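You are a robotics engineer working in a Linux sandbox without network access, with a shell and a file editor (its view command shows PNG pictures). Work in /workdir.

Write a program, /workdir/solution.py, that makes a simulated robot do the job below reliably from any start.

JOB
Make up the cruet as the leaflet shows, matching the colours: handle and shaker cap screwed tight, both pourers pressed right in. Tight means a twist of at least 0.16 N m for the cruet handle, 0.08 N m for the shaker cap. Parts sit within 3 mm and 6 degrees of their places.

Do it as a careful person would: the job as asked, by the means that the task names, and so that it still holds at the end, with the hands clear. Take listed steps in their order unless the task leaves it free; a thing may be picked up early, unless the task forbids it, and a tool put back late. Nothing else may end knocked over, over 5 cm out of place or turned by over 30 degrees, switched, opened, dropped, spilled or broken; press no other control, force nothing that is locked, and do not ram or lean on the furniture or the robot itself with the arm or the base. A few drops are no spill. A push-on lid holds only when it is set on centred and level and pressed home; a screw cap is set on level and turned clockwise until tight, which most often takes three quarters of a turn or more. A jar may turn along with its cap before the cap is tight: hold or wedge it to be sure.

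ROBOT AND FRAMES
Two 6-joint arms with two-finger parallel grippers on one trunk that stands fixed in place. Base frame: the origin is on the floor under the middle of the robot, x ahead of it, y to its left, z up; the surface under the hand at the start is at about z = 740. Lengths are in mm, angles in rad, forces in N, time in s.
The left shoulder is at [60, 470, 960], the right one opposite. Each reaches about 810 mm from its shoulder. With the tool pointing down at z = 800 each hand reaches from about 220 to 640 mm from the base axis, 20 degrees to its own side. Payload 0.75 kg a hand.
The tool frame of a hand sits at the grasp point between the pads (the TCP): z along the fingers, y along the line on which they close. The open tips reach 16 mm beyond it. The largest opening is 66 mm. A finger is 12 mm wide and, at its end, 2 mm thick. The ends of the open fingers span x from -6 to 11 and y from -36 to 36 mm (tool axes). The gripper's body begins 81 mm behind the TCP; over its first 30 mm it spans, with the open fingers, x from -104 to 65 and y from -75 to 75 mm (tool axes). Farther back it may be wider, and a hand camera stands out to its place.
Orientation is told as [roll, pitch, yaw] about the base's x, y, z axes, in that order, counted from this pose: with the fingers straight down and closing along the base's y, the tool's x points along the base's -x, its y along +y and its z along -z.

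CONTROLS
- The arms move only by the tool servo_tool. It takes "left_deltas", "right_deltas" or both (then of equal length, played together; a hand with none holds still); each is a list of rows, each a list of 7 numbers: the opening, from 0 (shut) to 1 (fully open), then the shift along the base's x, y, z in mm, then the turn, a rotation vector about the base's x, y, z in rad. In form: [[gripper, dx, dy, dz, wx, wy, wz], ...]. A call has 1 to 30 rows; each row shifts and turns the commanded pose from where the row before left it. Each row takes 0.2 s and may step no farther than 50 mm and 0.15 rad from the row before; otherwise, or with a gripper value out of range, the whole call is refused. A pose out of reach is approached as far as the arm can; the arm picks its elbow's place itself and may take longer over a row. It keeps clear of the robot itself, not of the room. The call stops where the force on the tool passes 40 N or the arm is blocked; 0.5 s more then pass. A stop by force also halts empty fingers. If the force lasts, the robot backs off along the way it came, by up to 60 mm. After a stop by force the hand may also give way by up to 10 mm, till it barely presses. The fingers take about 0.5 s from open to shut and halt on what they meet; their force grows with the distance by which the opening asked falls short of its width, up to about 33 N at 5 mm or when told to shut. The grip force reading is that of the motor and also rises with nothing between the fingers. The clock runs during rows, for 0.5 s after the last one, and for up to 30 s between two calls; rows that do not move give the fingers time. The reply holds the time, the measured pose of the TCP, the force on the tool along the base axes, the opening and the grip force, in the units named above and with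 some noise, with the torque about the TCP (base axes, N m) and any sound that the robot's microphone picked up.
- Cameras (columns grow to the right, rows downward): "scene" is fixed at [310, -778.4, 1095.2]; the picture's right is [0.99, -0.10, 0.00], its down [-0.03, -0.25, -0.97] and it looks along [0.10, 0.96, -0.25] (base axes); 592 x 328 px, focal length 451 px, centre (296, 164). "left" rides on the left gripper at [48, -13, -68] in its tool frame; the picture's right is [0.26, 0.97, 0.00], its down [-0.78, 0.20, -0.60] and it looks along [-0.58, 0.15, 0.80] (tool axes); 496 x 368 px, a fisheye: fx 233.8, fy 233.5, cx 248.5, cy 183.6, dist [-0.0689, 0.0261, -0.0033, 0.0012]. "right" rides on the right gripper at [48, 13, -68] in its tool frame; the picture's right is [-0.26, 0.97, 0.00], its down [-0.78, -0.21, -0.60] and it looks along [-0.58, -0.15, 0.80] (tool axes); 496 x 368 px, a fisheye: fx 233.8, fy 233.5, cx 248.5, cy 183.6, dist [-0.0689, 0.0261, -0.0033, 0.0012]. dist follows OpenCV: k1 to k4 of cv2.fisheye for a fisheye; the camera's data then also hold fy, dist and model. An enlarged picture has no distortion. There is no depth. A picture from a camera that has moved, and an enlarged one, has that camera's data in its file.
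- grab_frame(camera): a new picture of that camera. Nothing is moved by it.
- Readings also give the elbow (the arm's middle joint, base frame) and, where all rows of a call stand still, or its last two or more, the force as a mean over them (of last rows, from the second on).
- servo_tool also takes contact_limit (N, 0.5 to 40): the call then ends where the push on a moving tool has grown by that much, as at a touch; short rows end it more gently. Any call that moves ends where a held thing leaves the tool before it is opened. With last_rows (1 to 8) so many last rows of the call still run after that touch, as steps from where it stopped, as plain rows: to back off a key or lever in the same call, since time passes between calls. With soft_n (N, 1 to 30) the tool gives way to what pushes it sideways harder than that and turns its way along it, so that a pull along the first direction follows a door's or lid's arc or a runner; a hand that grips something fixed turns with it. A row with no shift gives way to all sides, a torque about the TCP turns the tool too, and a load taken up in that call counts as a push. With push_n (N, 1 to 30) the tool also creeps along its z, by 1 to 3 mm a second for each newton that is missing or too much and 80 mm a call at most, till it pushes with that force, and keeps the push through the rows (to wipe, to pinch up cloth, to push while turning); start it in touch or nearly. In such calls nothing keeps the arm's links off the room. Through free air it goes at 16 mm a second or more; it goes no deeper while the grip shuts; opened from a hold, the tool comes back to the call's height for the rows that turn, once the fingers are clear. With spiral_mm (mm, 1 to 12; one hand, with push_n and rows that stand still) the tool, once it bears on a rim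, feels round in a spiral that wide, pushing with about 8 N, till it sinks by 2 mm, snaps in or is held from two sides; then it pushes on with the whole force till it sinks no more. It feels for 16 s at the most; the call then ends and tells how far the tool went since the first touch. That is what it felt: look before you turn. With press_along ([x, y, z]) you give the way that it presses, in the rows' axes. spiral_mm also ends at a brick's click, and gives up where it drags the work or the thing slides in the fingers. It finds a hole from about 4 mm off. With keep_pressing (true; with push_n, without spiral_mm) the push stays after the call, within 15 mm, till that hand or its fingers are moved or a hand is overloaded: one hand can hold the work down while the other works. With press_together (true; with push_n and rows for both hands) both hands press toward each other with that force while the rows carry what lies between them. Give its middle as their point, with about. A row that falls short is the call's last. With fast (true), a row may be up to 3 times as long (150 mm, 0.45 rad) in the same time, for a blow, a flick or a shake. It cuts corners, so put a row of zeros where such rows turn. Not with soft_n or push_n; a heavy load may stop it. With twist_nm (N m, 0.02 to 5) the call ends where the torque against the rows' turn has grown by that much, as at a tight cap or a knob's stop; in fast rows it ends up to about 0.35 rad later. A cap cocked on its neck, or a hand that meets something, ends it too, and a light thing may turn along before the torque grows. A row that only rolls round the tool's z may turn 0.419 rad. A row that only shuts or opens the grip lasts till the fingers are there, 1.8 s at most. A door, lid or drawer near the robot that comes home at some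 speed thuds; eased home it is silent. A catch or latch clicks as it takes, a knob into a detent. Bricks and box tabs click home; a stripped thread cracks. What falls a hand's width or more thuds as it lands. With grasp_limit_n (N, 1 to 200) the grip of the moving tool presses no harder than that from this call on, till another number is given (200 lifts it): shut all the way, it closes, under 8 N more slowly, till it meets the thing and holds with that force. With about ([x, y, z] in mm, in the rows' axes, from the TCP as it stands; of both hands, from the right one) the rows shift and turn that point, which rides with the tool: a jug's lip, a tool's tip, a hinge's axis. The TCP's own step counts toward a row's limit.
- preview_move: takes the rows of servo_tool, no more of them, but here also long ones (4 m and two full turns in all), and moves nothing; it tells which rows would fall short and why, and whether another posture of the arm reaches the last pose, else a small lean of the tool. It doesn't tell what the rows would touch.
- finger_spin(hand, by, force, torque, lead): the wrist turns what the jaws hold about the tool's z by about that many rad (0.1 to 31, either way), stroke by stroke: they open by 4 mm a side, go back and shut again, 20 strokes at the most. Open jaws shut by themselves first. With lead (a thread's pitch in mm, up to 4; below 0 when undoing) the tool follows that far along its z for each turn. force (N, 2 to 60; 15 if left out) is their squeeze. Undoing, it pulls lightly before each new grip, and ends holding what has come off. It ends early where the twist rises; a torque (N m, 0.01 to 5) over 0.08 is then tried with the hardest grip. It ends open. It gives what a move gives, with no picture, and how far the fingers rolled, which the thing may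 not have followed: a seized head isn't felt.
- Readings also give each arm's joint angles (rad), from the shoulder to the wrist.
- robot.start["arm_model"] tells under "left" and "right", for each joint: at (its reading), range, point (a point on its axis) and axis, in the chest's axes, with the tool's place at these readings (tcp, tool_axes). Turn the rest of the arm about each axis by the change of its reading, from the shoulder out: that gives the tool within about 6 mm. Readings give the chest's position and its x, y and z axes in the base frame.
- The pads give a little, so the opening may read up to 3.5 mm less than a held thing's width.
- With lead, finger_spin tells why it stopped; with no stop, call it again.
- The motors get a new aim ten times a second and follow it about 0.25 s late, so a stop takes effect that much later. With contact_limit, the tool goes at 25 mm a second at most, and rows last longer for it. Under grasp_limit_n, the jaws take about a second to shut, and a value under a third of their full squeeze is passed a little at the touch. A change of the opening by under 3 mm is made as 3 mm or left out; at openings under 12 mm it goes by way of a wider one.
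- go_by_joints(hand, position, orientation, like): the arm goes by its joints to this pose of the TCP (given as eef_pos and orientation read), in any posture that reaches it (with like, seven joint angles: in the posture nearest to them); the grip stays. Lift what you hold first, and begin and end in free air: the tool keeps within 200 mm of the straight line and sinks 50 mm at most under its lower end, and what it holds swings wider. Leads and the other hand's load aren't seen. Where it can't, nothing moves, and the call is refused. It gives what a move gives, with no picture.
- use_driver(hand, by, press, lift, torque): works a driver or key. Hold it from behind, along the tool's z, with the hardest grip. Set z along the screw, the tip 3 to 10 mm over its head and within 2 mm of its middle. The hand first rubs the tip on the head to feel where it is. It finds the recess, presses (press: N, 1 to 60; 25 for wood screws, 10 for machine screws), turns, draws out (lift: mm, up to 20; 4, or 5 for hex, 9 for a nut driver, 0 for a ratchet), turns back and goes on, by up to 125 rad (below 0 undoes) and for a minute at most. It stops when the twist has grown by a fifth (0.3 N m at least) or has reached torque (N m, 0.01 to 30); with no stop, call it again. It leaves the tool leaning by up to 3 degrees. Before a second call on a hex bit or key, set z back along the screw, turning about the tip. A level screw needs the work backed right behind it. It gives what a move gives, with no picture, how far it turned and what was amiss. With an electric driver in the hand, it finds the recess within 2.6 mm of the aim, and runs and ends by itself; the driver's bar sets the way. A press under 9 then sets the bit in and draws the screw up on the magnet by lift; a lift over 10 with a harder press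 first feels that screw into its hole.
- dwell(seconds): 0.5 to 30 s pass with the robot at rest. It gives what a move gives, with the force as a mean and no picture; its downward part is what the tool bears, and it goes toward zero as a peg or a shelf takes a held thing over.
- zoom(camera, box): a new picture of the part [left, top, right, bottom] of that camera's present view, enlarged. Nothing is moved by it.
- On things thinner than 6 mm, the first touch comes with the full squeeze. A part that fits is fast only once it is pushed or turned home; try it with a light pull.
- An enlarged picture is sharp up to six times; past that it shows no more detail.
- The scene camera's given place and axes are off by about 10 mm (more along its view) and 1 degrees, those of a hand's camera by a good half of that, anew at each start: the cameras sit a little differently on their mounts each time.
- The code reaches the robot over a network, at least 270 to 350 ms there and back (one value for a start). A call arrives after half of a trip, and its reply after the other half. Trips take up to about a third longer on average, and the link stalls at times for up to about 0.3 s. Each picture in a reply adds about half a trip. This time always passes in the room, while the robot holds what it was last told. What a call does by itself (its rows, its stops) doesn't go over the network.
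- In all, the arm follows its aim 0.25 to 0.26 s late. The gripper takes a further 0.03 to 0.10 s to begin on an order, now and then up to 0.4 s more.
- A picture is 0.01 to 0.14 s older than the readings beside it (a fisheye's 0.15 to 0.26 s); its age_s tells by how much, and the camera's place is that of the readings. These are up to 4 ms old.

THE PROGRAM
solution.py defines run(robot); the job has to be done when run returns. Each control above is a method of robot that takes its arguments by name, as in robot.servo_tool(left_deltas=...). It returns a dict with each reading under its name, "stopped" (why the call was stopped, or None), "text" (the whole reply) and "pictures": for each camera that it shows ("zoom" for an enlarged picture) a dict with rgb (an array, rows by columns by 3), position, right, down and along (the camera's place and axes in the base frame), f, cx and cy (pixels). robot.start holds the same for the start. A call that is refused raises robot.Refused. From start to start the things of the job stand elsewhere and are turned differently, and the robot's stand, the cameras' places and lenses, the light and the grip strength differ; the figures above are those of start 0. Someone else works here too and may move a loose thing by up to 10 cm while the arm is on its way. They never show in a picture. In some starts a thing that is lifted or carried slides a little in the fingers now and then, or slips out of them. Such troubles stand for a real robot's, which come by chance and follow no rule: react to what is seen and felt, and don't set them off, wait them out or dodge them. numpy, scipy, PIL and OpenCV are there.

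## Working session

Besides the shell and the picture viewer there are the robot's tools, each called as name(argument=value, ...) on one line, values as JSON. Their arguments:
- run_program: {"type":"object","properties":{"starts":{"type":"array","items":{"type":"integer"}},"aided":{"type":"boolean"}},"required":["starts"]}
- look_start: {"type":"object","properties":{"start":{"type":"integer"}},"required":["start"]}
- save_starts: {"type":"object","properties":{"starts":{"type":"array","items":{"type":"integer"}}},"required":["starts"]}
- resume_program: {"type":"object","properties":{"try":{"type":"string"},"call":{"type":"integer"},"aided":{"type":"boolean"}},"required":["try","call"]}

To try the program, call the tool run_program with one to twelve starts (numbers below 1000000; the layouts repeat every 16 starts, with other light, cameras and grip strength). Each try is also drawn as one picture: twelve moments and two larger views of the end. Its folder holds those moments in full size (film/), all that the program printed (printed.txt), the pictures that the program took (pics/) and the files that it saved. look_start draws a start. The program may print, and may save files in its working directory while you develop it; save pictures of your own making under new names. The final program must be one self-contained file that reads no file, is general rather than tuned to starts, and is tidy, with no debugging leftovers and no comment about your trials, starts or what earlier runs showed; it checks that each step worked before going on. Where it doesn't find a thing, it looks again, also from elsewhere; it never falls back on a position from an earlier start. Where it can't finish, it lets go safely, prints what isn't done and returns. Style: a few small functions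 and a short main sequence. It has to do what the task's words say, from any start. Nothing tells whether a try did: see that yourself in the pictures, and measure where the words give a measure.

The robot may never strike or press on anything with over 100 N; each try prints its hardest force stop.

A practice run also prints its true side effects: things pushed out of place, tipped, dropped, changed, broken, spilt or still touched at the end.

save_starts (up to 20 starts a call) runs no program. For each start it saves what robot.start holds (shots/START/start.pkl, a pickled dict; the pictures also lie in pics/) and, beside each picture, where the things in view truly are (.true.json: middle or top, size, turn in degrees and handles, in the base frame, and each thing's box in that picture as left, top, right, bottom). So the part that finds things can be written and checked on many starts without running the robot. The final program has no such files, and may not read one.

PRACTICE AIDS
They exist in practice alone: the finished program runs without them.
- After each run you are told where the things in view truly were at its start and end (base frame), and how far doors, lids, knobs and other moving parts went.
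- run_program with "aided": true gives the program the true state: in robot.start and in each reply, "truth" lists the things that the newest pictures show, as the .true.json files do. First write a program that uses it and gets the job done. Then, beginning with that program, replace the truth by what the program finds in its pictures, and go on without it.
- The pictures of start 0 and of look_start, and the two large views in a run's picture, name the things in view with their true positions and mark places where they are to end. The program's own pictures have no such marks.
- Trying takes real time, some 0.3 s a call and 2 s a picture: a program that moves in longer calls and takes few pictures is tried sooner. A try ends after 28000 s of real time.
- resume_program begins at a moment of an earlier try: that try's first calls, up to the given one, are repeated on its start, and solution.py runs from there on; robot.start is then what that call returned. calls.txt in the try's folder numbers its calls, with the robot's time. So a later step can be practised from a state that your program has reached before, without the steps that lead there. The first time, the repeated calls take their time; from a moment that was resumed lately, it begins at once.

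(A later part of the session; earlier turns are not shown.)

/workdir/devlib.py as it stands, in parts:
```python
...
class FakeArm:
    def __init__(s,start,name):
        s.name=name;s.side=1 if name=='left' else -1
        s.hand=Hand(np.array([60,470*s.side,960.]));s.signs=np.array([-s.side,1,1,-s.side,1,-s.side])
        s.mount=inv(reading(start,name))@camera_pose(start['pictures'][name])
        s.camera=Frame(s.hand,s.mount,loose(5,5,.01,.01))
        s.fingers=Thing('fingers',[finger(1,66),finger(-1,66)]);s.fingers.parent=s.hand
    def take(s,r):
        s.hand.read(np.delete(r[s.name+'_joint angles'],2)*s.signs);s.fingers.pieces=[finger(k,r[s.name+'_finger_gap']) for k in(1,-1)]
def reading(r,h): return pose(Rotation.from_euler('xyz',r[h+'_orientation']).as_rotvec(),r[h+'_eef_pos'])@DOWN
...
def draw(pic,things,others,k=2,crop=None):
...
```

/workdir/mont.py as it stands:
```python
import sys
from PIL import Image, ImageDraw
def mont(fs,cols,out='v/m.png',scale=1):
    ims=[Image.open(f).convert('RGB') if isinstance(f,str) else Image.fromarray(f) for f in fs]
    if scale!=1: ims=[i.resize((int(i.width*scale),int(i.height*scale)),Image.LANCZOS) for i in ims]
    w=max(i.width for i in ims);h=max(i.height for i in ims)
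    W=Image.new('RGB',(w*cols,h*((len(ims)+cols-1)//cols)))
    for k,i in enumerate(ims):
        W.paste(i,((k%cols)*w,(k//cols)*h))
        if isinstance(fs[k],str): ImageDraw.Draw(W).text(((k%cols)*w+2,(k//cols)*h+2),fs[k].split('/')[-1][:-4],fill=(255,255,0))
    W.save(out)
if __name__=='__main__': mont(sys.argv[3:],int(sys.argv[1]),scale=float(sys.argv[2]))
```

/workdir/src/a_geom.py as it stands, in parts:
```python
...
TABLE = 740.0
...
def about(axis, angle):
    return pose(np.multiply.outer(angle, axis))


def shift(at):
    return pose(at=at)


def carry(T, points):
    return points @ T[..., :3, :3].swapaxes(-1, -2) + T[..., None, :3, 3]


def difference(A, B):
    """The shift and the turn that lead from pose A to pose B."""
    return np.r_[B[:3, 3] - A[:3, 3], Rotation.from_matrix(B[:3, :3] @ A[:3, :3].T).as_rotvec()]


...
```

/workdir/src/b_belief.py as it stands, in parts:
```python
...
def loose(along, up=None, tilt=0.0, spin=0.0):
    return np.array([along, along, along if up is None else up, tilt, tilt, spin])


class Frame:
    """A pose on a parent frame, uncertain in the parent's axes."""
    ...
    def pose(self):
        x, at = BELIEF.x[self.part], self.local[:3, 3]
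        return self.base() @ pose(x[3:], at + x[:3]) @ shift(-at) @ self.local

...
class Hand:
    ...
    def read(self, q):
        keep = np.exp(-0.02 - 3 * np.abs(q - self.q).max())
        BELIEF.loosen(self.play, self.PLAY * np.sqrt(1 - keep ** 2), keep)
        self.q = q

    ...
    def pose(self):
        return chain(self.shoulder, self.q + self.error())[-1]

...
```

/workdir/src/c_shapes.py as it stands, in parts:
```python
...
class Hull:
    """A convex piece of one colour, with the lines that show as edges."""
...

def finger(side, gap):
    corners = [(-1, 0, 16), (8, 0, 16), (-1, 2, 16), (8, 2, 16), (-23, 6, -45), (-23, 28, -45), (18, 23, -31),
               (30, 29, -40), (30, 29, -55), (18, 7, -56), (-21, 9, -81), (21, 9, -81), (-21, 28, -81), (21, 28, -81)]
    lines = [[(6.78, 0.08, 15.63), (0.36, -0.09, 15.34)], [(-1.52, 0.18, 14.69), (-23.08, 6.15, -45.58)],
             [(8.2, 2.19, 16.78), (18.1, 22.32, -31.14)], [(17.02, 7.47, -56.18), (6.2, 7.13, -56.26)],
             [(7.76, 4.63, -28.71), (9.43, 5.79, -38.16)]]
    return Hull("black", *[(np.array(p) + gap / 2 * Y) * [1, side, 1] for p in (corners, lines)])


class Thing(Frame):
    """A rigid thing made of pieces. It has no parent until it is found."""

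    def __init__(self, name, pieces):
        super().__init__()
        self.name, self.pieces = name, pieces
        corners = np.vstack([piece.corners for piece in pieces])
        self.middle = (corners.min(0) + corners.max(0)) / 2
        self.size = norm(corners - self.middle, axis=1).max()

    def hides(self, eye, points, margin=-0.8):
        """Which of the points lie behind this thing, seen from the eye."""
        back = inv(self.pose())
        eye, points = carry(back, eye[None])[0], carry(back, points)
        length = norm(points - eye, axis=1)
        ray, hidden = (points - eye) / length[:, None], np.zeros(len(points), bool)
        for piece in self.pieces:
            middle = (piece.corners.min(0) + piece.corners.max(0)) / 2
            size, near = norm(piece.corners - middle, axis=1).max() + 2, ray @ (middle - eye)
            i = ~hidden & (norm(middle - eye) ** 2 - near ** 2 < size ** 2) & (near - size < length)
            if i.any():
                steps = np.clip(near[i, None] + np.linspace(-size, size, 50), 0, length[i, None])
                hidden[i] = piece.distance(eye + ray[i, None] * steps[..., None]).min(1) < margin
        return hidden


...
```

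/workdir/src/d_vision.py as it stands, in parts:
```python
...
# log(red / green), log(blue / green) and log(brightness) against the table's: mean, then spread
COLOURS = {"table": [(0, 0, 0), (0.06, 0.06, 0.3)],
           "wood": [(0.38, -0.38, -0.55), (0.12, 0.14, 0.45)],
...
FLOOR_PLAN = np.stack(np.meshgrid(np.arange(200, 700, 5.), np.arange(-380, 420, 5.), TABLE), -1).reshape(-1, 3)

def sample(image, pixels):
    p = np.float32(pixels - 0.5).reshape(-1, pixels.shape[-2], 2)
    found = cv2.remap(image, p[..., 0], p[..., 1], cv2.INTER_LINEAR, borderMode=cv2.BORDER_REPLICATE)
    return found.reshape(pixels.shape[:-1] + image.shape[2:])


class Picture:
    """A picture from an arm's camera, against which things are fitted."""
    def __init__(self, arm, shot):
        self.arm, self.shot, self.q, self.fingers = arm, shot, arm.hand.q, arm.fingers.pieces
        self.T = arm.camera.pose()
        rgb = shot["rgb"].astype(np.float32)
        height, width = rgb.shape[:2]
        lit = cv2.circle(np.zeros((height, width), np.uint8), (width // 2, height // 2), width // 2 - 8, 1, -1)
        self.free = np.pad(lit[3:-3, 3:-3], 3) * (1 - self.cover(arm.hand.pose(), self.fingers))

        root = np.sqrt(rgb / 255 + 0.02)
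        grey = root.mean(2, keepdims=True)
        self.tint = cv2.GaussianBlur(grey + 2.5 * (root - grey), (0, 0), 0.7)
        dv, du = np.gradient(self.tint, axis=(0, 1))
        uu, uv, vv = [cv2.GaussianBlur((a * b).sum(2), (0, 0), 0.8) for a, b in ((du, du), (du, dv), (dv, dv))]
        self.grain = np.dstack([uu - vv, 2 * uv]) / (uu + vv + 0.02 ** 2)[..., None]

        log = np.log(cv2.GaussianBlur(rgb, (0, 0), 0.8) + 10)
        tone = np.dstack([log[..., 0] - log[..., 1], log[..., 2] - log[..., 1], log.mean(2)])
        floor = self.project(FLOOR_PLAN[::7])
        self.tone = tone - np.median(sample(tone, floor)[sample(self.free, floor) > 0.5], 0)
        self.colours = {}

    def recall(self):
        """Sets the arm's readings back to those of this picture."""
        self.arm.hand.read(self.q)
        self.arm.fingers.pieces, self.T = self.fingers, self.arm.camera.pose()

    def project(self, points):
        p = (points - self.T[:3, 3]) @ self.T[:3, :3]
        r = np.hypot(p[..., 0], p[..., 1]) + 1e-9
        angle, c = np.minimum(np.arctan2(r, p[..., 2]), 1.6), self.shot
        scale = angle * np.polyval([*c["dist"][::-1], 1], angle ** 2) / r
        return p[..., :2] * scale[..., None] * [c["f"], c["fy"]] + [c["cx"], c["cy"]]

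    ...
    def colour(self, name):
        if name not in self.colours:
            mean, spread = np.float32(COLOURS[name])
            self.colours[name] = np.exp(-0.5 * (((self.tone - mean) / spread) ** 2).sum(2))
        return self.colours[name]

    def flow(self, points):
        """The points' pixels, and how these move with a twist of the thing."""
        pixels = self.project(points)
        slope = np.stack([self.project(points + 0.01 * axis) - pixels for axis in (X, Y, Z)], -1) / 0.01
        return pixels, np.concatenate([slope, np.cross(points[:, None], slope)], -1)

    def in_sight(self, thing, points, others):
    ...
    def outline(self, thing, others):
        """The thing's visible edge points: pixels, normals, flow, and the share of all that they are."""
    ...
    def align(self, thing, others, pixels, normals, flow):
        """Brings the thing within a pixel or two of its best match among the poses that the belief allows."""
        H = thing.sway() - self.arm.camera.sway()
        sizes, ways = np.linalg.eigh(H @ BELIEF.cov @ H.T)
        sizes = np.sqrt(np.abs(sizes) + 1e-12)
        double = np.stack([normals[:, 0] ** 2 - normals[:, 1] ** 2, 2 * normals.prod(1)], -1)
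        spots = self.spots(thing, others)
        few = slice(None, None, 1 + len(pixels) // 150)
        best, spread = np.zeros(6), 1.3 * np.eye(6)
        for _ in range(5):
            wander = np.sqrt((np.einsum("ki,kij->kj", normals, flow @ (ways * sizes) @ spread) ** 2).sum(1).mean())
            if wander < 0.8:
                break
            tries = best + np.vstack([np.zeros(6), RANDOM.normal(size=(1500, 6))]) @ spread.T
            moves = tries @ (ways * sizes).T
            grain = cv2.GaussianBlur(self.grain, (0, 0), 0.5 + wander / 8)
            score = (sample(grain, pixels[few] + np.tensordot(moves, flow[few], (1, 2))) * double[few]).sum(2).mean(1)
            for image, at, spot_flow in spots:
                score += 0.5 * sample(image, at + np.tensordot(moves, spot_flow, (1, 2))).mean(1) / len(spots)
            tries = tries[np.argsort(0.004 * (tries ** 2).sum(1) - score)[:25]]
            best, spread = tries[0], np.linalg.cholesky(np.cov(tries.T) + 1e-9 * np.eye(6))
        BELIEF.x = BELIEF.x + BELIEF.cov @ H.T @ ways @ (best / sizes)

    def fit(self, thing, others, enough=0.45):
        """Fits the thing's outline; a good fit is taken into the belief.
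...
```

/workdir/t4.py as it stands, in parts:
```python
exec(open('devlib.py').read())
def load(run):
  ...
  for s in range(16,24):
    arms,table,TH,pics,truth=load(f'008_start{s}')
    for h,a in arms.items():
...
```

View /workdir/v/m.png

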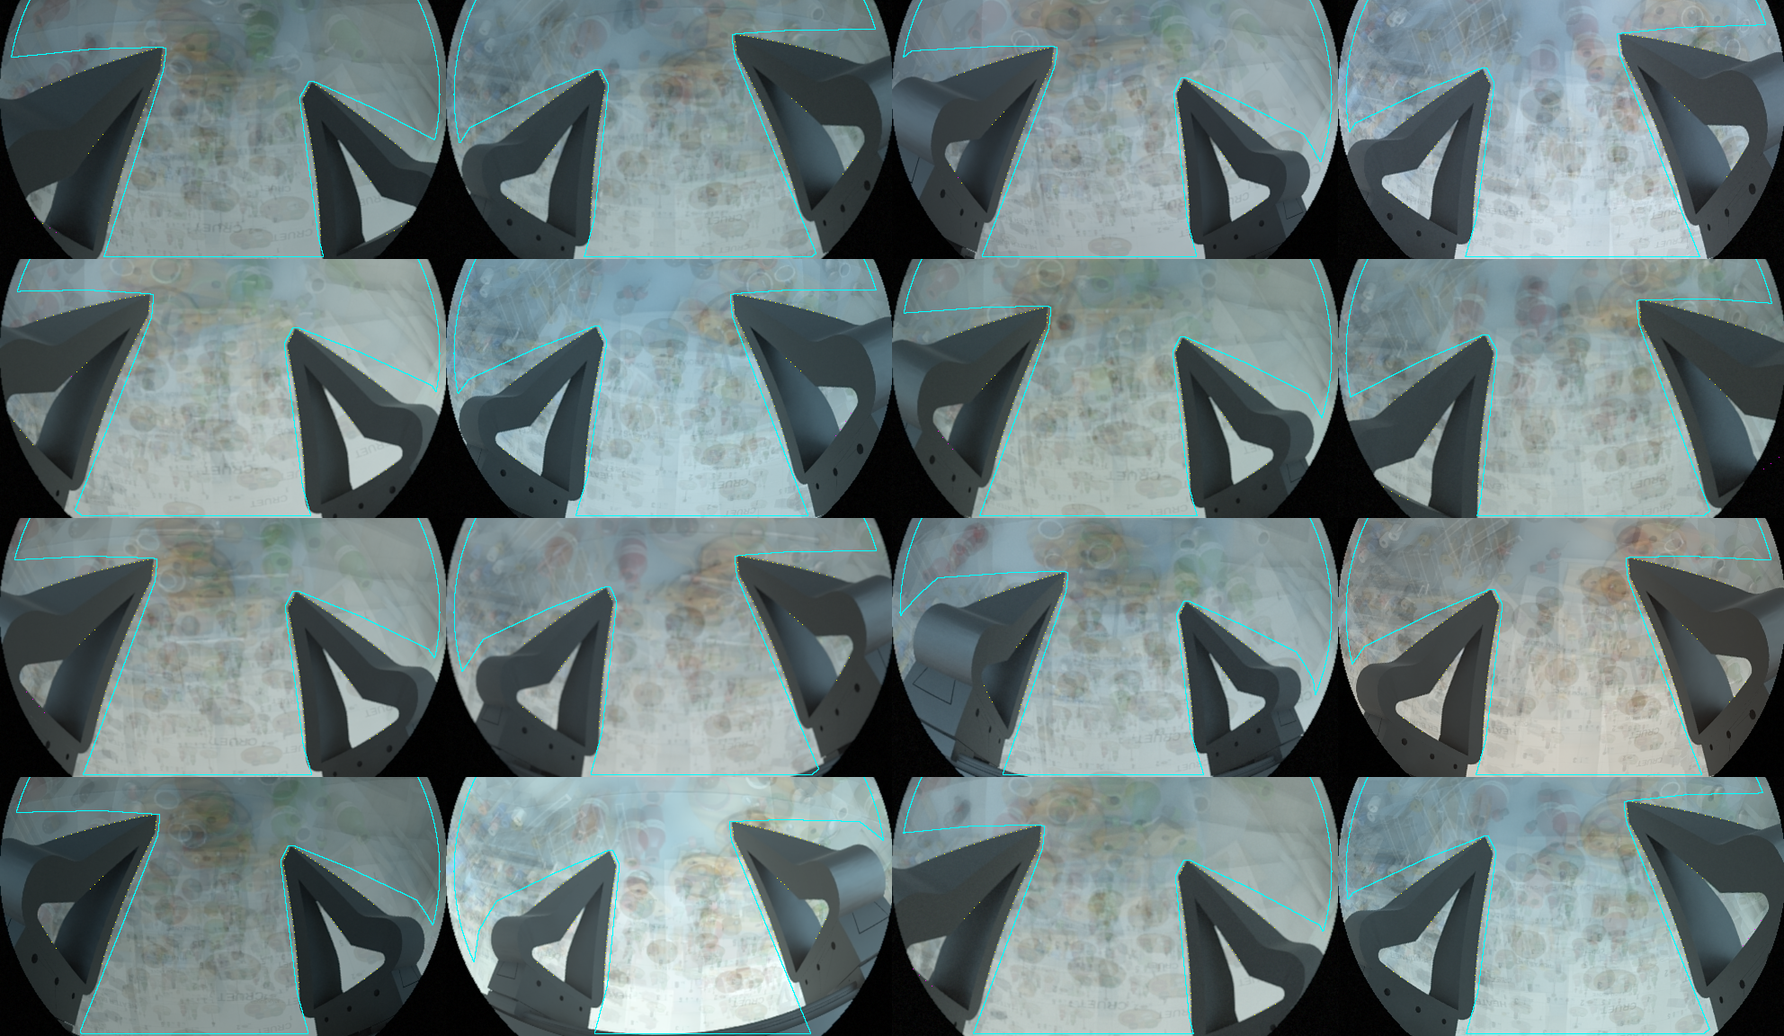

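```bash
cd /workdir; python3 - <<'E'
import re
s=open('src/c_shapes.py').read()
a=s.index('def finger(');b=s.index('class Thing')
s=s[:a]+'''def fingers(gap):
    blade = [(-1, 0, 16), (8, 0, 16), (-1, 2, 16), (8, 2, 16), (-23, 6, -45), (-23, 28, -45), (20, 26, -40), (19, 6, -45)]
    root = [(-23, 6, -45), (-23, 28, -45), (20, 23, -32), (30, 29, -40), (30, 29, -55), (18, 7, -56),
            *itertools.product((-21, 21), (9, 28), [-81])]
    lines = [[(6.78, 0.08, 15.63), (0.36, -0.09, 15.34)], [(-1.52, 0.18, 14.69), (-23.08, 6.15, -45.58)],
             [(8.2, 2.19, 16.78), (18.1, 22.32, -31.14)], [(17.02, 7.47, -56.18), (6.2, 7.13, -56.26)],
             [(7.76, 4.63, -28.71), (9.43, 5.79, -38.16)]]
    return [Hull("black", *[(np.array(points) + gap / 2 * Y) * [1, side, 1] for points in piece])
            for side in (1, -1) for piece in ((blade, lines[:3]), (root, lines[3:]))]


'''+s[b:]
open('src/c_shapes.py','w').write(s)
s=open('devlib.py').read()
s=s.replace("[finger(1,66),finger(-1,66)]","fingers(66)").replace("[finger(k,r[s.name+'_finger_gap']) for k in(1,-1)]","fingers(r[s.name+'_finger_gap'])")
open('devlib.py','w').write(s)
E
cat > t5.py <<'E'
__name__='x';exec(open('t4.py').read())
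ims=[];tones={}
for s in range(16,24):
    arms,table,TH,pics,truth=load(f'008_start{s}');t0=time.time()
    for h,a in arms.items():
        P=[p for p in pics if p.arm is a]
        Picture(a,dict(P[0].shot,rgb=np.mean([p.shot['rgb'] for p in P],0))).fit(a.fingers,[])
    st=TH['stand'];st.put(table,truth['stand'],loose(15,0,0,.1));qs=[]
    for p in pics:
        p.recall();qs.append(p.fit(st,[st,p.arm.fingers]))
    f=lambda qs:' '.join('  - ' if q is None else '%.2f'%q for q in qs)
    print(s,'stand',f(qs),np.round(difference(truth['stand'],st.pose())*[1,1,1,57,57,57],1),round(time.time()-t0,1))
    for n,t in TH.items():
        if t is not st: t.put(table,st.pose()@inv(truth['stand'])@truth[n],loose(4,1,.02,.1))
    Q={n:[] for n in TH}
    for p in pics:
        p.recall();oth=[p.arm.fingers,*TH.values()]
        for n,t in TH.items():
            q=p.fit(t,oth);Q[n].append(q)
            if q and q>.45:
                T=t.pose()
                for pc in t.pieces:
                    x=carry(T,pc.spots);x=x[((p.T[:3,3]-x)*(pc.spot_normals@T[:3,:3].T)).sum(1)>=0];x=x[p.in_sight(t,x,[o for o in oth if o is not t or n!='block'])]
                    if len(x): tones.setdefault((n,pc.colour),[]).append(sample(p.tone,p.project(x)))
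        if s in(20,21) and pics.index(p) in(0,2,7): ims.append(draw(p,TH.values(),oth,2)[:520,150:850])
    for n,t in TH.items():
        m=lambda T:carry(T,t.middle[None])[0]
        if s in (16,20,21,23): print('   %-14s'%n,f(Q[n]),np.round(m(t.pose())-m(truth[n]),1))
    print('  time',round(time.time()-t0,1))
for k,v in tones.items():
    v=np.vstack(v);print(k,len(v),*np.round(np.percentile(v,[16,50,84],axis=0).T,2))
mont(ims,3,scale=.95)
E
python3 t5.py
```

```text
16 stand 0.68 0.69 0.71 0.70 0.68 0.84 0.67 0.72 0.69 0.63 0.61 0.74 [-0.5  2.4 -1.3  0.   0.   0.7] 1.4
   stand          0.68 0.68 0.73 0.69 0.68 0.85 0.68 0.71 0.70 0.63 0.62 0.75 [-0.2  2.6 -4.6]
   block          0.98 0.97 0.97 0.95 0.93 0.96 0.95 0.98 0.96 0.94 0.94 0.97 [ 1.6  4.1 -5.2]
   oil bottle     0.65 0.68 0.69 0.61 0.65 0.64   -  0.76 0.87 0.60   -    -  [-1.8  4.5 -3.8]
   vinegar bottle 0.83 0.72   -  0.89 0.84   -  0.54 0.68   -  0.60 0.55 0.50 [ 2.5 -0.1 -3.7]
   handle         0.80 0.80   -  0.74 0.86 0.82 0.86 0.84   -  0.83 0.87 0.75 [ 2.   4.  -3.7]
   green pourer   0.79 0.83 0.79 0.66 0.63 0.85 0.73   -  0.60 0.51 0.59   -  [-0.5  5.7 -5.2]
   red pourer     0.58 0.54 0.67 0.44 0.56   -  0.43 0.48 0.44 0.61 0.43 0.47 [ 2.5  2.1 -6. ]
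   pepper pot       -  0.75 0.77 0.79   -    -  0.89 0.64 0.41 0.58 0.68 0.70 [ 3.3 -0.1 -4.8]
   salt shaker    0.74 0.79 0.80 0.74 0.68 0.62   -  0.66   -  0.59   -    -  [-2.7  3.5 -3.8]
   shaker cap     0.77 0.86   -  0.84 0.79 0.58 0.89 0.86   -  0.91 0.93   -  [-2.6  1.8 -4.5]
  time 5.6
17 stand 0.72 0.73   -  0.73 0.77 0.83 0.79 0.77 0.76 0.78 0.73 0.91 [-4.8  0.1 -1.3  0.   0.   0. ] 1.1
  time 4.9
18 stand 0.69 0.71 0.73 0.66 0.70 0.83 0.80 0.73 0.80 0.70 0.70   -  [-0.5  0.3 -1.   0.   0.   0.6] 1.2
  time 4.9
19 stand 0.73 0.76 0.76 0.68 0.69 0.83 0.72 0.73 0.83 0.71 0.67 0.84 [ 4.9 -0.1 -1.   0.   0.   0. ] 1.2
  time 5.1
20 stand 0.70 0.71 0.72 0.66 0.66 0.73 0.61 0.65 0.65 0.57 0.56 0.75 [ 1.4 -1.5 -1.6  0.   0.   0.1] 1.3
   stand          0.69 0.71 0.72 0.66 0.64 0.73 0.62 0.64 0.65 0.57 0.58 0.74 [ 1.6 -0.8 -5.5]
   block          0.96 0.98 0.93 0.93 0.95 0.94 0.86 0.90 0.81 0.86 0.80 0.92 [ 2.8 -2.3 -6.4]
   oil bottle     0.76 0.65 0.56 0.50 0.59 0.53   -    -  0.56 0.62   -    -  [ 1.9  0.7 -4.5]
   vinegar bottle   -  0.73 0.55 0.62   -    -  0.54 0.50 0.60 0.47 0.44 0.40 [ 1.9 -3.7 -5.2]
   handle         0.37 0.28 0.24 0.31 0.39 0.37 0.34 0.26 0.32 0.30 0.46   -  [  2.3 -14.1  -6.4]
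   green pourer   0.60 0.66 0.63 0.75 0.66 0.59 0.89 0.89   -  0.71 0.70   -  [ 4.4 -1.  -7.1]
   red pourer     0.58 0.59   -  0.82 0.70   -  0.57 0.54 0.67   -  0.66 0.58 [ 3.5 -2.9 -6.9]
   pepper pot       -  0.70   -  0.83 0.79   -  0.51 0.49 0.45 0.59 0.65 0.64 [ 1.5 -3.  -6. ]
   salt shaker    0.69   -    -  0.62 0.62   -  0.45 0.71   -    -  0.40   -  [ 0.9 -1.1 -5.6]
   shaker cap     0.85 0.84   -  0.80 0.78 0.56 0.81 0.81   -  0.80 0.48   -  [ 0.6  0.5 -6. ]
  time 5.5
21 stand 0.68 0.69 0.77 0.70 0.72 0.80 0.83 0.81 0.77 0.63 0.68   -  [-0.5  1.2 -1.2  0.   0.   0.6] 1.2
   stand          0.70 0.69 0.76 0.69 0.73 0.81 0.82 0.80 0.74 0.63 0.68   -  [-0.4  2.1 -4.4]
   block          0.92 0.94 0.92 0.93 0.91 0.98 0.99 1.00 0.94 0.91 0.96 0.97 [ 1.   3.4 -5.2]
   oil bottle       -  0.69 0.68 0.60 0.60 0.58   -    -  0.83 0.75   -    -  [-0.8  5.5 -4.1]
   vinegar bottle 0.67 0.75   -    -  0.71 0.66 0.97   -    -  0.77 0.74 0.73 [ 1.3  0.2 -3.5]
   handle         0.80 0.72 0.71 0.73 0.89 0.92 0.92 0.93 0.82 0.86 0.89   -  [ 1.   3.6 -3.6]
   green pourer   0.74 0.82 0.67 0.71 0.77 0.70 0.79   -  0.82 0.73 0.69   -  [ 0.6  5.  -4.8]
   red pourer       -  0.62 0.63 0.57   -    -  0.66 0.60 0.58 0.58 0.68 0.69 [ 2.5  1.7 -5.3]
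   pepper pot       -  0.71   -  0.93 0.89   -  0.69 0.67 0.33 0.63 0.78 0.78 [ 3.2  0.3 -4.2]
   salt shaker    0.50 0.66 0.80 0.76 0.71 0.54   -  0.67   -  0.78   -    -  [-2.1  4.5 -3.6]
   shaker cap     0.82 0.89   -  0.91 0.88 0.87 0.93 0.88   -    -  0.89   -  [-3.   2.3 -4.5]
  time 5.2
22 stand 0.74 0.71 0.76 0.69 0.72 0.77 0.77 0.73 0.72 0.55 0.78   -  [-8.  -0.3 -1.6  0.   0.   0.2] 1.2
  time 5.4
23 stand 0.69 0.68 0.72 0.64 0.69 0.75 0.76 0.72 0.81 0.71 0.73 0.88 [-1.7  1.  -1.4  0.   0.  -0.3] 1.2
   stand          0.70 0.71 0.72 0.63 0.68 0.78 0.78 0.73 0.80 0.72 0.74 0.89 [-2.1  0.8 -4.8]
   block          0.95 0.93 0.96 0.89 0.95 0.88 0.96 0.93 0.95 0.96 0.98 0.96 [ 0.1  1.3 -5.6]
   oil bottle     0.49 0.71 0.63 0.54 0.60 0.58   -  0.83   -  0.75   -    -  [-1.5  2.9 -4.1]
   vinegar bottle   -  0.63 0.58 0.51   -    -  0.61 0.69 0.68 0.62 0.61 0.73 [-0.2 -0.5 -3.8]
   handle         0.86 0.75 0.75 0.78 0.79 0.83 0.88 0.92 0.80 0.93 0.87   -  [-0.1  1.3 -3.7]
   green pourer   0.72 0.68 0.73 0.72 0.76 0.83 0.64   -  0.70 0.61   -    -  [-0.7  1.  -5.8]
   red pourer     0.63   -  0.64 0.47 0.48   -  0.69 0.64 0.71 0.68 0.62 0.66 [-1.1 -1.  -4.7]
   pepper pot     0.69 0.62   -    -  0.82 0.76 0.56   -    -  0.50 0.72 0.53 [-1.9 -1.4 -4.6]
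   salt shaker    0.77 0.73   -  0.74 0.71 0.68   -  0.83   -  0.64   -    -  [-2.5  2.1 -4.4]
   shaker cap     0.71   -    -  0.87   -  0.83 0.91 0.84   -    -  0.96 0.88 [-2.6  1.9 -5.2]
  time 5.1
('stand', 'wood') 1030 [0.2  0.32 0.39] [-0.43 -0.32 -0.18] [-0.66 -0.41 -0.21]
('stand', 'red') 778 [0.53 0.67 0.82] [-0.31 -0.23 -0.15] [-1.09 -0.79 -0.54]
('stand', 'green') 771 [-0.19 -0.02  0.15] [-0.71 -0.6  -0.48] [-1.03 -0.71 -0.46]
('stand', 'white') 669 [0.07 0.15 0.24] [-0.2  -0.1  -0.06] [-0.53 -0.11  0.16]
('stand', 'black') 931 [0.2  0.28 0.34] [-0.33 -0.22 -0.11] [-1.32 -0.96 -0.68]
('stand', 'steel') 917 [0.08 0.16 0.25] [-0.21 -0.09 -0.04] [-0.5  -0.2   0.13]
('block', 'pine') 3930 [0.21 0.27 0.3 ] [-0.39 -0.35 -0.27] [-0.16 -0.03  0.05]
('oil bottle', 'green') 1259 [-0.35 -0.2  -0.08] [-0.57 -0.25 -0.04] [-0.62 -0.4  -0.15]
('oil bottle', 'white') 427 [-0.1  -0.04  0.01] [-0.18 -0.11 -0.06] [-0.15  0.04  0.21]
('vinegar bottle', 'red') 1250 [0.07 0.37 0.77] [-0.03  0.01  0.05] [-0.63 -0.41 -0.12]
('vinegar bottle', 'white') 420 [0.07 0.12 0.21] [-0.06 -0.03 -0.01] [-0.19  0.01  0.22]
('handle', 'steel') 719 [0.01 0.07 0.22] [-0.23 -0.05 -0.01] [-0.33 -0.19 -0.04]
('handle', 'wood') 1017 [0.16 0.24 0.3 ] [-0.36 -0.28 -0.14] [-0.47 -0.2   0.05]
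('green pourer', 'black') 508 [-0.16 -0.07 -0.01] [-0.24 -0.04  0.02] [-0.92 -0.65 -0.37]
('green pourer', 'green') 769 [-0.29 -0.18 -0.07] [-0.59 -0.31 -0.12] [-0.7  -0.47 -0.25]
('green pourer', 'steel') 704 [-0.08  0.01  0.07] [-0.21 -0.04  0.01] [-0.44 -0.15  0.13]
('red pourer', 'black') 587 [-0.01  0.09  0.35] [-0.04  0.    0.04] [-1.06 -0.74 -0.37]
('red pourer', 'red') 756 [0.24 0.48 0.79] [-0.06 -0.01  0.03] [-0.69 -0.47 -0.24]
('red pourer', 'steel') 738 [0.02 0.08 0.26] [-0.04 -0.02  0.01] [-0.35 -0.15  0.01]
('salt shaker', 'white') 694 [-0.05  0.01  0.08] [-0.06 -0.02  0.02] [-0.17  0.06  0.25]
('shaker cap', 'steel') 908 [-0.03  0.02  0.1 ] [-0.05 -0.02  0.02] [-0.34 -0.16  0.09]
('pepper pot', 'black') 825 [-0.06 -0.03  0.03] [-0.01  0.03  0.06] [-0.89 -0.59 -0.28]
```

View /workdir/v/m.png

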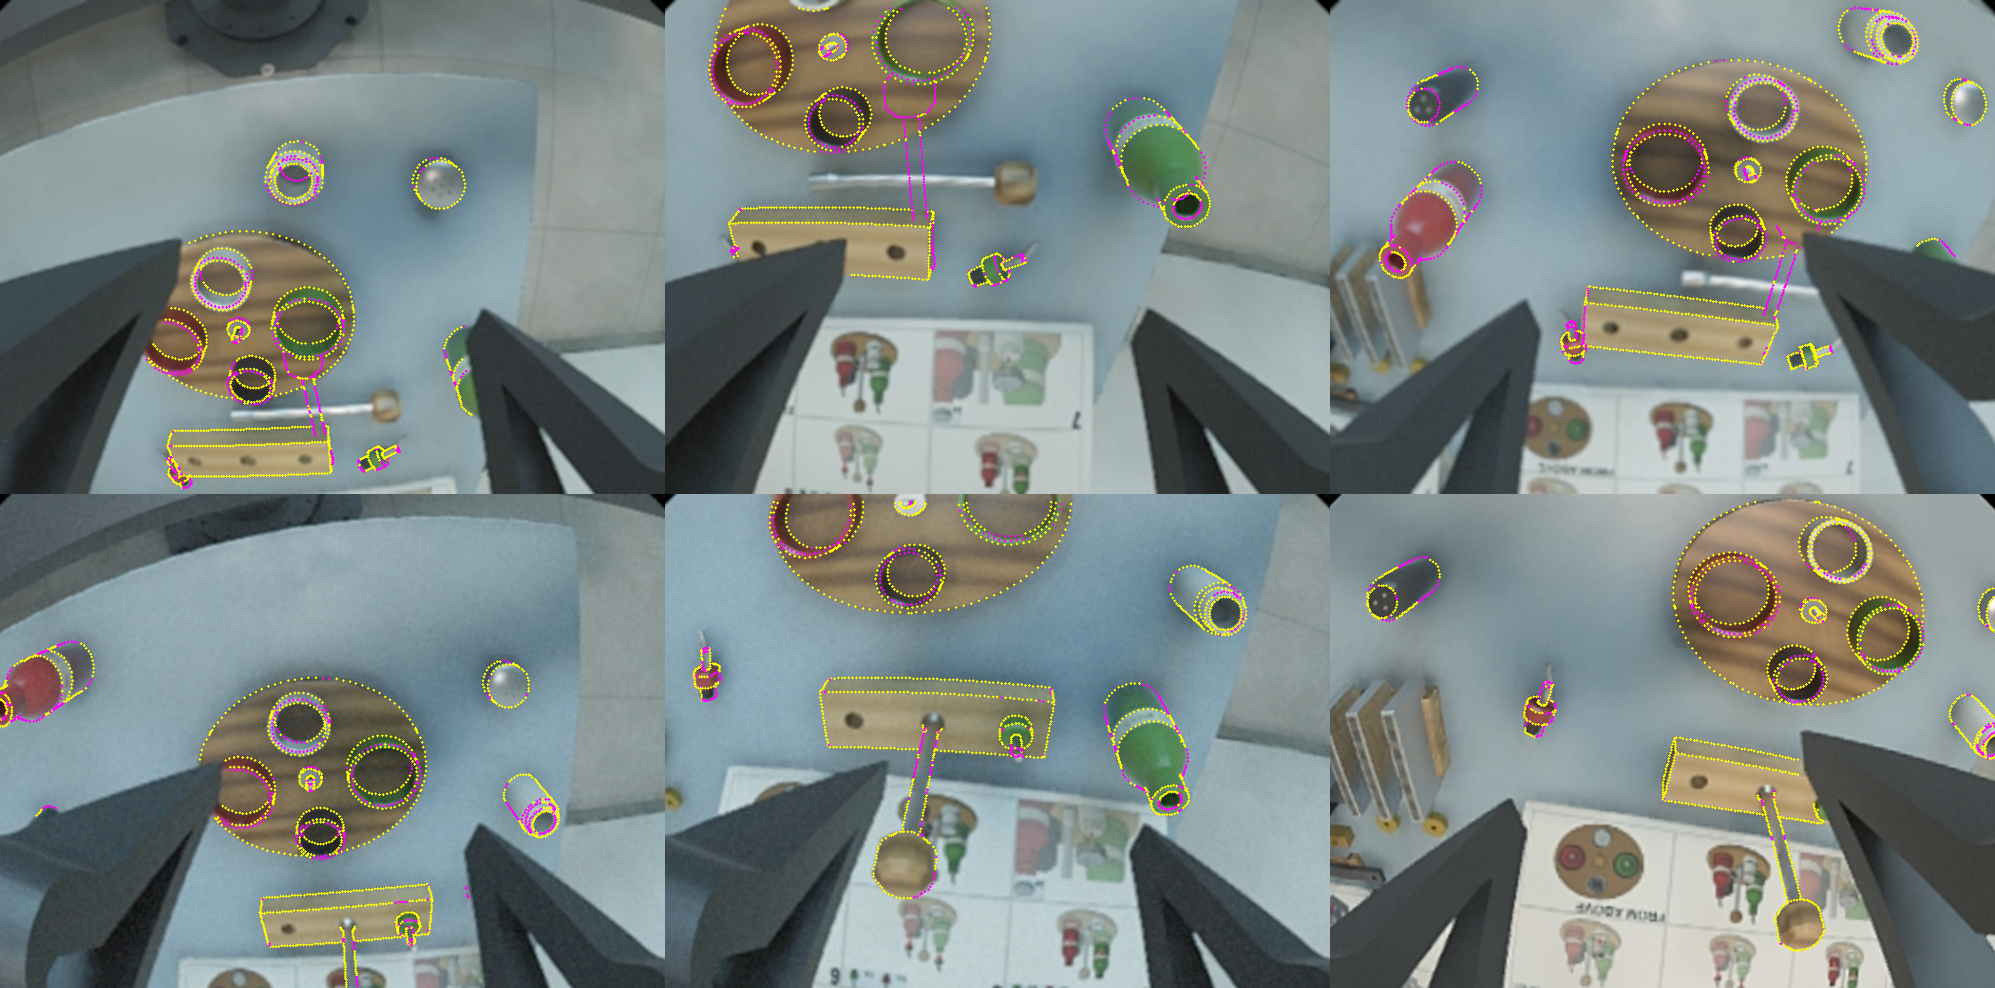

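```bash
cd /workdir; python3 - <<'E'
s=open('src/d_vision.py').read()
a=s.index('COLOURS =');b=s.index('def sample')
s=s[:a]+'''COLOURS = {"wood": [(0.3, -0.32, -0.35), (0.1, 0.12, 0.4)],
           "pine": [(0.27, -0.35, 0), (0.08, 0.1, 0.25)],
           "green": [(-0.2, -0.5, -0.5), (0.17, 0.2, 0.5)],
           "red": [(0.65, -0.08, -0.6), (0.22, 0.15, 0.5)],
           "black": [(0.05, -0.03, -0.9), (0.17, 0.15, 0.3)],
           "white": [(0.05, -0.05, 0.1), (0.1, 0.1, 0.4)],
           "steel": [(0.05, -0.05, 0), (0.1, 0.1, 0.6)]}
CELL = 2.0
PLAN = np.stack(np.meshgrid(np.arange(160, 720, CELL), np.arange(-400, 440, CELL), 0), -1)[:, :, 0]


def grain(image):
    """Each pixel's edge as a vector: its length tells how clear, its angle is twice the normal's."""
    dv, du = np.gradient(image, axis=(0, 1))
    uu, uv, vv = [cv2.GaussianBlur((a * b).sum(2), (0, 0), 0.8) for a, b in ((du, du), (du, dv), (dv, dv))]
    return np.dstack([uu - vv, 2 * uv]) / (uu + vv + 0.02 ** 2)[..., None]


def doubled(normals):
    return np.stack([normals[:, 0] ** 2 - normals[:, 1] ** 2, 2 * normals[:, 0] * normals[:, 1]], -1)


'''+s[b:]
a=s.index('        dv, du = np.gradient(self.tint');b=s.index('        log = np.log')
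s=s[:a]+'        self.grain = grain(self.tint)\n\n'+s[b:]
s=s.replace("self.project(FLOOR_PLAN[::7])","self.project(PLAN[20:-20:8, 20:-20:8] + TABLE * Z)")
s=s.replace("        double = np.stack([normals[:, 0] ** 2 - normals[:, 1] ** 2, 2 * normals.prod(1)], -1)\n","")
s=s.replace('''            grain = cv2.GaussianBlur(self.grain, (0, 0), 0.5 + wander / 8)
            score = (sample(grain, pixels[few] + np.tensordot(moves, flow[few], (1, 2))) * double[few]).sum(2).mean(1)
''','''            found = sample(cv2.GaussianBlur(self.grain, (0, 0), 0.5 + wander / 8),
                           pixels[few] + np.tensordot(moves, flow[few], (1, 2)))
            score = (found * doubled(normals[few])).sum(2).mean(1)
''')
s+='''

# ---------------------------------------------------------------- finding things

def top_view(pictures, height, colours):
    """The pictures laid onto the level plane at that height and averaged: grain and colours."""
    total, count = 0, 0
    for picture in pictures:
        picture.recall()
        points = PLAN + height * Z
        pixels = picture.project(points)
        weight = sample(picture.free, pixels) * (300 / norm(points - picture.T[:3, 3], axis=2)).clip(0, 1) ** 3
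        maps = np.dstack([grain(sample(picture.tint, pixels))] + [sample(picture.colour(c), pixels) for c in colours])
        total, count = total + maps * weight[..., None], count + weight
    return np.float32(total / (count + 0.15)[..., None])


def guesses(thing, pictures, rest, height, headings):
    """The poses at which a thing that rests like this matches the top view best, with their scores."""
    colours = sorted({piece.colour for piece in thing.pieces})
    maps = top_view(pictures, height, colours)
    thing.put(Frame.FLOOR, rest, loose(0))
    eye, points, weights = rest[:3, 3] + 5000 * Z, [], []
    for piece in thing.pieces:
        rim, along = piece.outline((inv(rest) @ np.r_[eye, 1])[:3])
        points += [*carry(rest, rim), *carry(rest, piece.spots)]
        weights += [np.r_[-doubled(along @ rest[:2, :3].T)[k], np.zeros(len(colours))] for k in range(len(rim))]
        weights += [np.r_[0, 0, np.equal(colours, piece.colour)]] * len(piece.spots)
    points, weights = np.array(points), np.array(weights)
    use = (np.abs(points[:, 2] - height) < 14) & ~thing.hides(eye, points - 0.5 * Z * weights[:, 2:].any(1)[:, None] * 0)
    points, weights = points[use], weights[use]
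    edge = weights[:, :2].any(1)
    weights[edge] /= edge.sum()
    weights[~edge] *= 0.6 / (~edge).sum()
    middle = points.mean(0) * [1, 1, 0]
    half = int(norm(points[:, :2] - middle[:2], axis=1).max() / CELL) + 2
    scores = []
    for heading in headings:
        cells = np.round(carry(about(Z, heading), points - middle) / CELL).astype(int) + half
        kernel = np.zeros((2 * half + 1, 2 * half + 1, maps.shape[2]), np.float32)
        spun = np.c_[weights[:, :2] @ about(Z, 2 * heading)[:2, :2].T, weights[:, 2:]]
        np.add.at(kernel, (cells[:, 1], cells[:, 0]), spun)
        scores.append(sum(cv2.filter2D(maps[..., k], -1, kernel[..., k], borderType=cv2.BORDER_CONSTANT)
                          for k in range(maps.shape[2])))
    best, which = np.max(scores, 0), np.argmax(scores, 0)
    peaks = np.argwhere(best == cv2.dilate(best, np.ones((11, 11))))
    peaks = peaks[np.argsort(-best[tuple(peaks.T)])[:8]]
    return [(best[i, j], shift(PLAN[i, j]) @ about(Z, headings[which[i, j]]) @ shift(-middle) @ rest) for i, j in peaks]
'''
open('src/d_vision.py','w').write(s)
E
cat > t6.py <<'E'
__name__='x';exec(open('t4.py').read())
def lying(h,pitch=0): return shift([0,0,h])@about(Y,np.pi/2-pitch)
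up=lambda h:shift([0,0,h])
every=lambda d,m=360:np.radians(np.arange(0,m,d))
RESTS={'stand':[(up(0),23,every(10))],'block':[(up(0),23,every(4,180))],'oil bottle':[(up(0),75,[0])],'vinegar bottle':[(up(0),75,[0])],
 'handle':[(up(5),155,[0]),(lying(7.5,.055),13,every(4))],'green pourer':[(up(8),33,[0]),(lying(11.5),13,every(12))],'red pourer':[(up(8),33,[0]),(lying(11.5),13,every(12))],
 'pepper pot':[(up(0),52,[0])],'salt shaker':[(up(0),52,[0])],'shaker cap':[(up(0),11,[0])]}
for s in range(16,24):
    arms,table,TH,pics,truth=load(f'008_start{s}');t0=time.time();Frame.FLOOR=table
    for h,a in arms.items():
        P=[p for p in pics if p.arm is a]
        Picture(a,dict(P[0].shot,rgb=np.mean([p.shot['rgb'] for p in P],0))).fit(a.fingers,[])
    st=TH['stand'];mid=lambda t,T:carry(T,t.middle[None])[0]
    def show(n,P,off=np.eye(4)):
        t=TH[n];t1=time.time();G=[]
        for rest,h,heads in RESTS[n]:
            z=table.pose()[2,3];G+=guesses(t,P,shift(z*Z)@rest,z+h,heads)
        G.sort(key=lambda g:-g[0])
        return G,'%-14s'%n+' '.join('%.2f(%d)'%(sc,norm((mid(t,T)-mid(t,off@truth[n]))[:2])) for sc,T in G[:4])+'  %.1fs'%(time.time()-t1)
    for k in (0,1): G,txt=show('stand',[pics[k]]);print(s,txt,np.round(np.degrees(difference(truth['stand'],G[0][1])[5])))
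    st.put(table,truth['stand'],loose(15,0,0,.1))
    for p in pics: p.recall();p.fit(st,[st,p.arm.fingers])
    for n in TH:
        if n!='stand':print('  ',show(n,pics,st.pose()@inv(truth['stand']))[1])
E
python3 t6.py
```

```text
16 stand         0.59(7) 0.34(63) 0.29(77) 0.26(38)  1.4s -1.0
16 stand         0.81(4) 0.37(74) 0.36(70) 0.35(78)  1.4s -1.0
   block         0.70(0) 0.44(134) 0.42(32) 0.38(188)  1.0s
   oil bottle    0.46(6) 0.23(413) 0.21(409) 0.21(112)  0.4s
   vinegar bottle0.48(7) 0.24(334) 0.23(209) 0.22(411)  0.3s
   handle        0.66(7) 0.55(120) 0.54(142) 0.52(110)  2.2s
   green pourer  0.56(346) 0.48(267) 0.46(0) 0.40(199)  1.4s
   red pourer    0.58(96) 0.53(117) 0.51(229) 0.45(4)  1.4s
   pepper pot    0.78(410) 0.70(0) 0.46(293) 0.43(284)  0.3s
   salt shaker   1.11(2) 0.68(409) 0.64(307) 0.59(119)  0.3s
   shaker cap    1.09(2) 0.85(138) 0.69(207) 0.65(358)  0.3s
17 stand         0.74(23) 0.37(98) 0.35(87) 0.34(71)  1.4s 7.0
17 stand         0.46(25) 0.33(53) 0.28(156) 0.27(74)  1.4s 7.0
   block         0.70(2) 0.47(192) 0.42(32) 0.41(245)  1.0s
   oil bottle    0.48(8) 0.30(338) 0.29(492) 0.28(369)  0.3s
   vinegar bottle0.54(9) 0.34(247) 0.28(211) 0.27(185)  0.3s
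   handle        0.79(5) 0.61(234) 0.58(301) 0.55(148)  2.2s
   green pourer  0.66(278) 0.48(261) 0.44(302) 0.44(638)  1.4s
   red pourer    0.67(201) 0.55(239) 0.51(2) 0.48(184)  1.5s
   pepper pot    0.82(414) 0.60(2) 0.51(238) 0.47(469)  0.3s
   salt shaker   1.21(1) 0.62(413) 0.59(252) 0.56(179)  0.3s
   shaker cap    1.10(2) 0.79(647) 0.77(126) 0.74(601)  0.3s
18 stand         0.63(14) 0.39(84) 0.30(40) 0.30(64)  1.4s 9.0
18 stand         0.59(15) 0.35(72) 0.32(59) 0.31(117)  1.3s -1.0
   block         0.70(1) 0.47(190) 0.45(32) 0.39(145)  0.9s
   oil bottle    0.45(8) 0.31(390) 0.28(499) 0.22(545)  0.3s
   vinegar bottle0.43(10) 0.34(344) 0.27(297) 0.26(169)  0.3s
   handle        0.77(8) 0.64(273) 0.59(236) 0.55(111)  2.3s
   green pourer  0.62(338) 0.54(323) 0.50(2) 0.42(208)  1.5s
   red pourer    0.62(131) 0.55(190) 0.52(154) 0.46(202)  1.5s
   pepper pot    0.81(413) 0.79(2) 0.48(269) 0.44(414)  0.3s
   salt shaker   1.20(4) 0.72(411) 0.62(141) 0.58(314)  0.3s
   shaker cap    1.08(3) 0.80(600) 0.78(646) 0.74(237)  0.3s
19 stand         0.62(12) 0.42(85) 0.32(82) 0.30(123)  1.4s 4.0
19 stand         0.59(6) 0.36(73) 0.31(79) 0.30(92)  1.4s 4.0
   block         0.74(0) 0.48(177) 0.43(50) 0.40(232)  0.9s
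   oil bottle    0.44(8) 0.33(404) 0.29(357) 0.25(519)  0.3s
   vinegar bottle0.56(7) 0.37(156) 0.24(165) 0.24(124)  0.3s
   handle        0.73(194) 0.65(5) 0.55(126) 0.55(112)  2.2s
   green pourer  0.70(324) 0.48(312) 0.46(272) 0.43(218)  1.5s
   red pourer    0.71(105) 0.56(113) 0.50(259) 0.46(3)  1.4s
   pepper pot    0.82(335) 0.64(0) 0.48(298) 0.48(170)  0.3s
   salt shaker   1.19(2) 0.62(107) 0.59(531) 0.57(321)  0.3s
   shaker cap    1.02(2) 0.80(584) 0.75(201) 0.74(632)  0.3s
20 stand         0.61(4) 0.37(75) 0.36(79) 0.32(78)  1.4s -3.0
20 stand         0.81(5) 0.36(78) 0.35(72) 0.35(80)  1.4s -3.0
   block         0.76(1) 0.51(47) 0.48(161) 0.41(213)  0.9s
   oil bottle    0.47(8) 0.28(417) 0.23(184) 0.22(231)  0.3s
   vinegar bottle0.52(10) 0.27(419) 0.25(193) 0.22(244)  0.3s
   handle        0.78(1) 0.62(30) 0.57(144) 0.56(82)  2.2s
   green pourer  0.49(269) 0.48(259) 0.45(4) 0.44(81)  1.4s
   red pourer    0.53(120) 0.52(265) 0.50(79) 0.46(190)  1.4s
   pepper pot    0.76(286) 0.76(2) 0.46(214) 0.41(214)  0.3s
   salt shaker   1.17(1) 0.72(286) 0.57(200) 0.57(137)  0.3s
   shaker cap    1.06(2) 0.82(174) 0.72(224) 0.69(107)  0.3s
21 stand         0.67(2) 0.33(70) 0.30(75) 0.29(26)  1.4s -0.0
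21 stand         0.80(5) 0.39(79) 0.38(73) 0.32(77)  1.5s -0.0
   block         0.69(0) 0.47(160) 0.41(35) 0.39(216)  0.9s
   oil bottle    0.55(6) 0.30(299) 0.27(37) 0.26(30)  0.3s
   vinegar bottle0.49(5) 0.32(382) 0.28(450) 0.24(358)  0.3s
   handle        0.75(5) 0.58(260) 0.58(310) 0.56(105)  2.4s
   green pourer  0.67(1) 0.66(203) 0.47(233) 0.46(191)  1.4s
   red pourer    0.67(130) 0.53(144) 0.51(212) 0.50(241)  1.5s
   pepper pot    0.81(466) 0.78(0) 0.51(218) 0.49(208)  0.3s
   salt shaker   1.19(2) 0.71(465) 0.58(238) 0.58(441)  0.3s
   shaker cap    1.13(0) 0.78(167) 0.73(613) 0.73(562)  0.2s
22 stand         0.69(26) 0.34(67) 0.32(95) 0.31(60)  1.3s -0.0
22 stand         0.76(17) 0.38(92) 0.35(69) 0.34(85)  1.3s -0.0
   block         0.69(1) 0.47(145) 0.40(199) 0.40(49)  0.9s
   oil bottle    0.46(9) 0.34(404) 0.30(566) 0.24(135)  0.3s
   vinegar bottle0.60(7) 0.29(194) 0.25(407) 0.24(225)  0.3s
   handle        0.72(6) 0.55(301) 0.53(299) 0.52(341)  2.2s
   green pourer  0.60(293) 0.50(261) 0.46(439) 0.45(425)  1.5s
   red pourer    0.61(169) 0.53(171) 0.46(287) 0.45(142)  1.4s
   pepper pot    0.81(341) 0.79(2) 0.50(404) 0.46(423)  0.2s
   salt shaker   1.15(2) 0.77(339) 0.65(348) 0.61(318)  0.3s
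   shaker cap    1.10(3) 0.82(114) 0.69(215) 0.69(168)  0.3s
23 stand         0.61(5) 0.35(69) 0.28(75) 0.28(101)  1.3s -1.0
23 stand         0.75(6) 0.36(72) 0.35(80) 0.34(115)  1.3s -1.0
   block         0.75(2) 0.47(162) 0.41(218) 0.38(62)  0.8s
   oil bottle    0.43(8) 0.31(425) 0.31(334) 0.24(572)  0.3s
   vinegar bottle0.56(6) 0.33(196) 0.23(247) 0.23(130)  0.3s
   handle        0.68(4) 0.60(193) 0.55(228) 0.54(129)  2.0s
   green pourer  0.58(296) 0.52(1) 0.50(294) 0.43(189)  1.4s
   red pourer    0.59(94) 0.56(170) 0.47(117) 0.46(216)  1.3s
   pepper pot    0.91(1) 0.83(400) 0.49(362) 0.47(117)  0.2s
   salt shaker   1.13(3) 0.81(399) 0.63(89) 0.59(370)  0.2s
   shaker cap    1.14(2) 0.74(233) 0.72(174) 0.67(541)  0.2s
```

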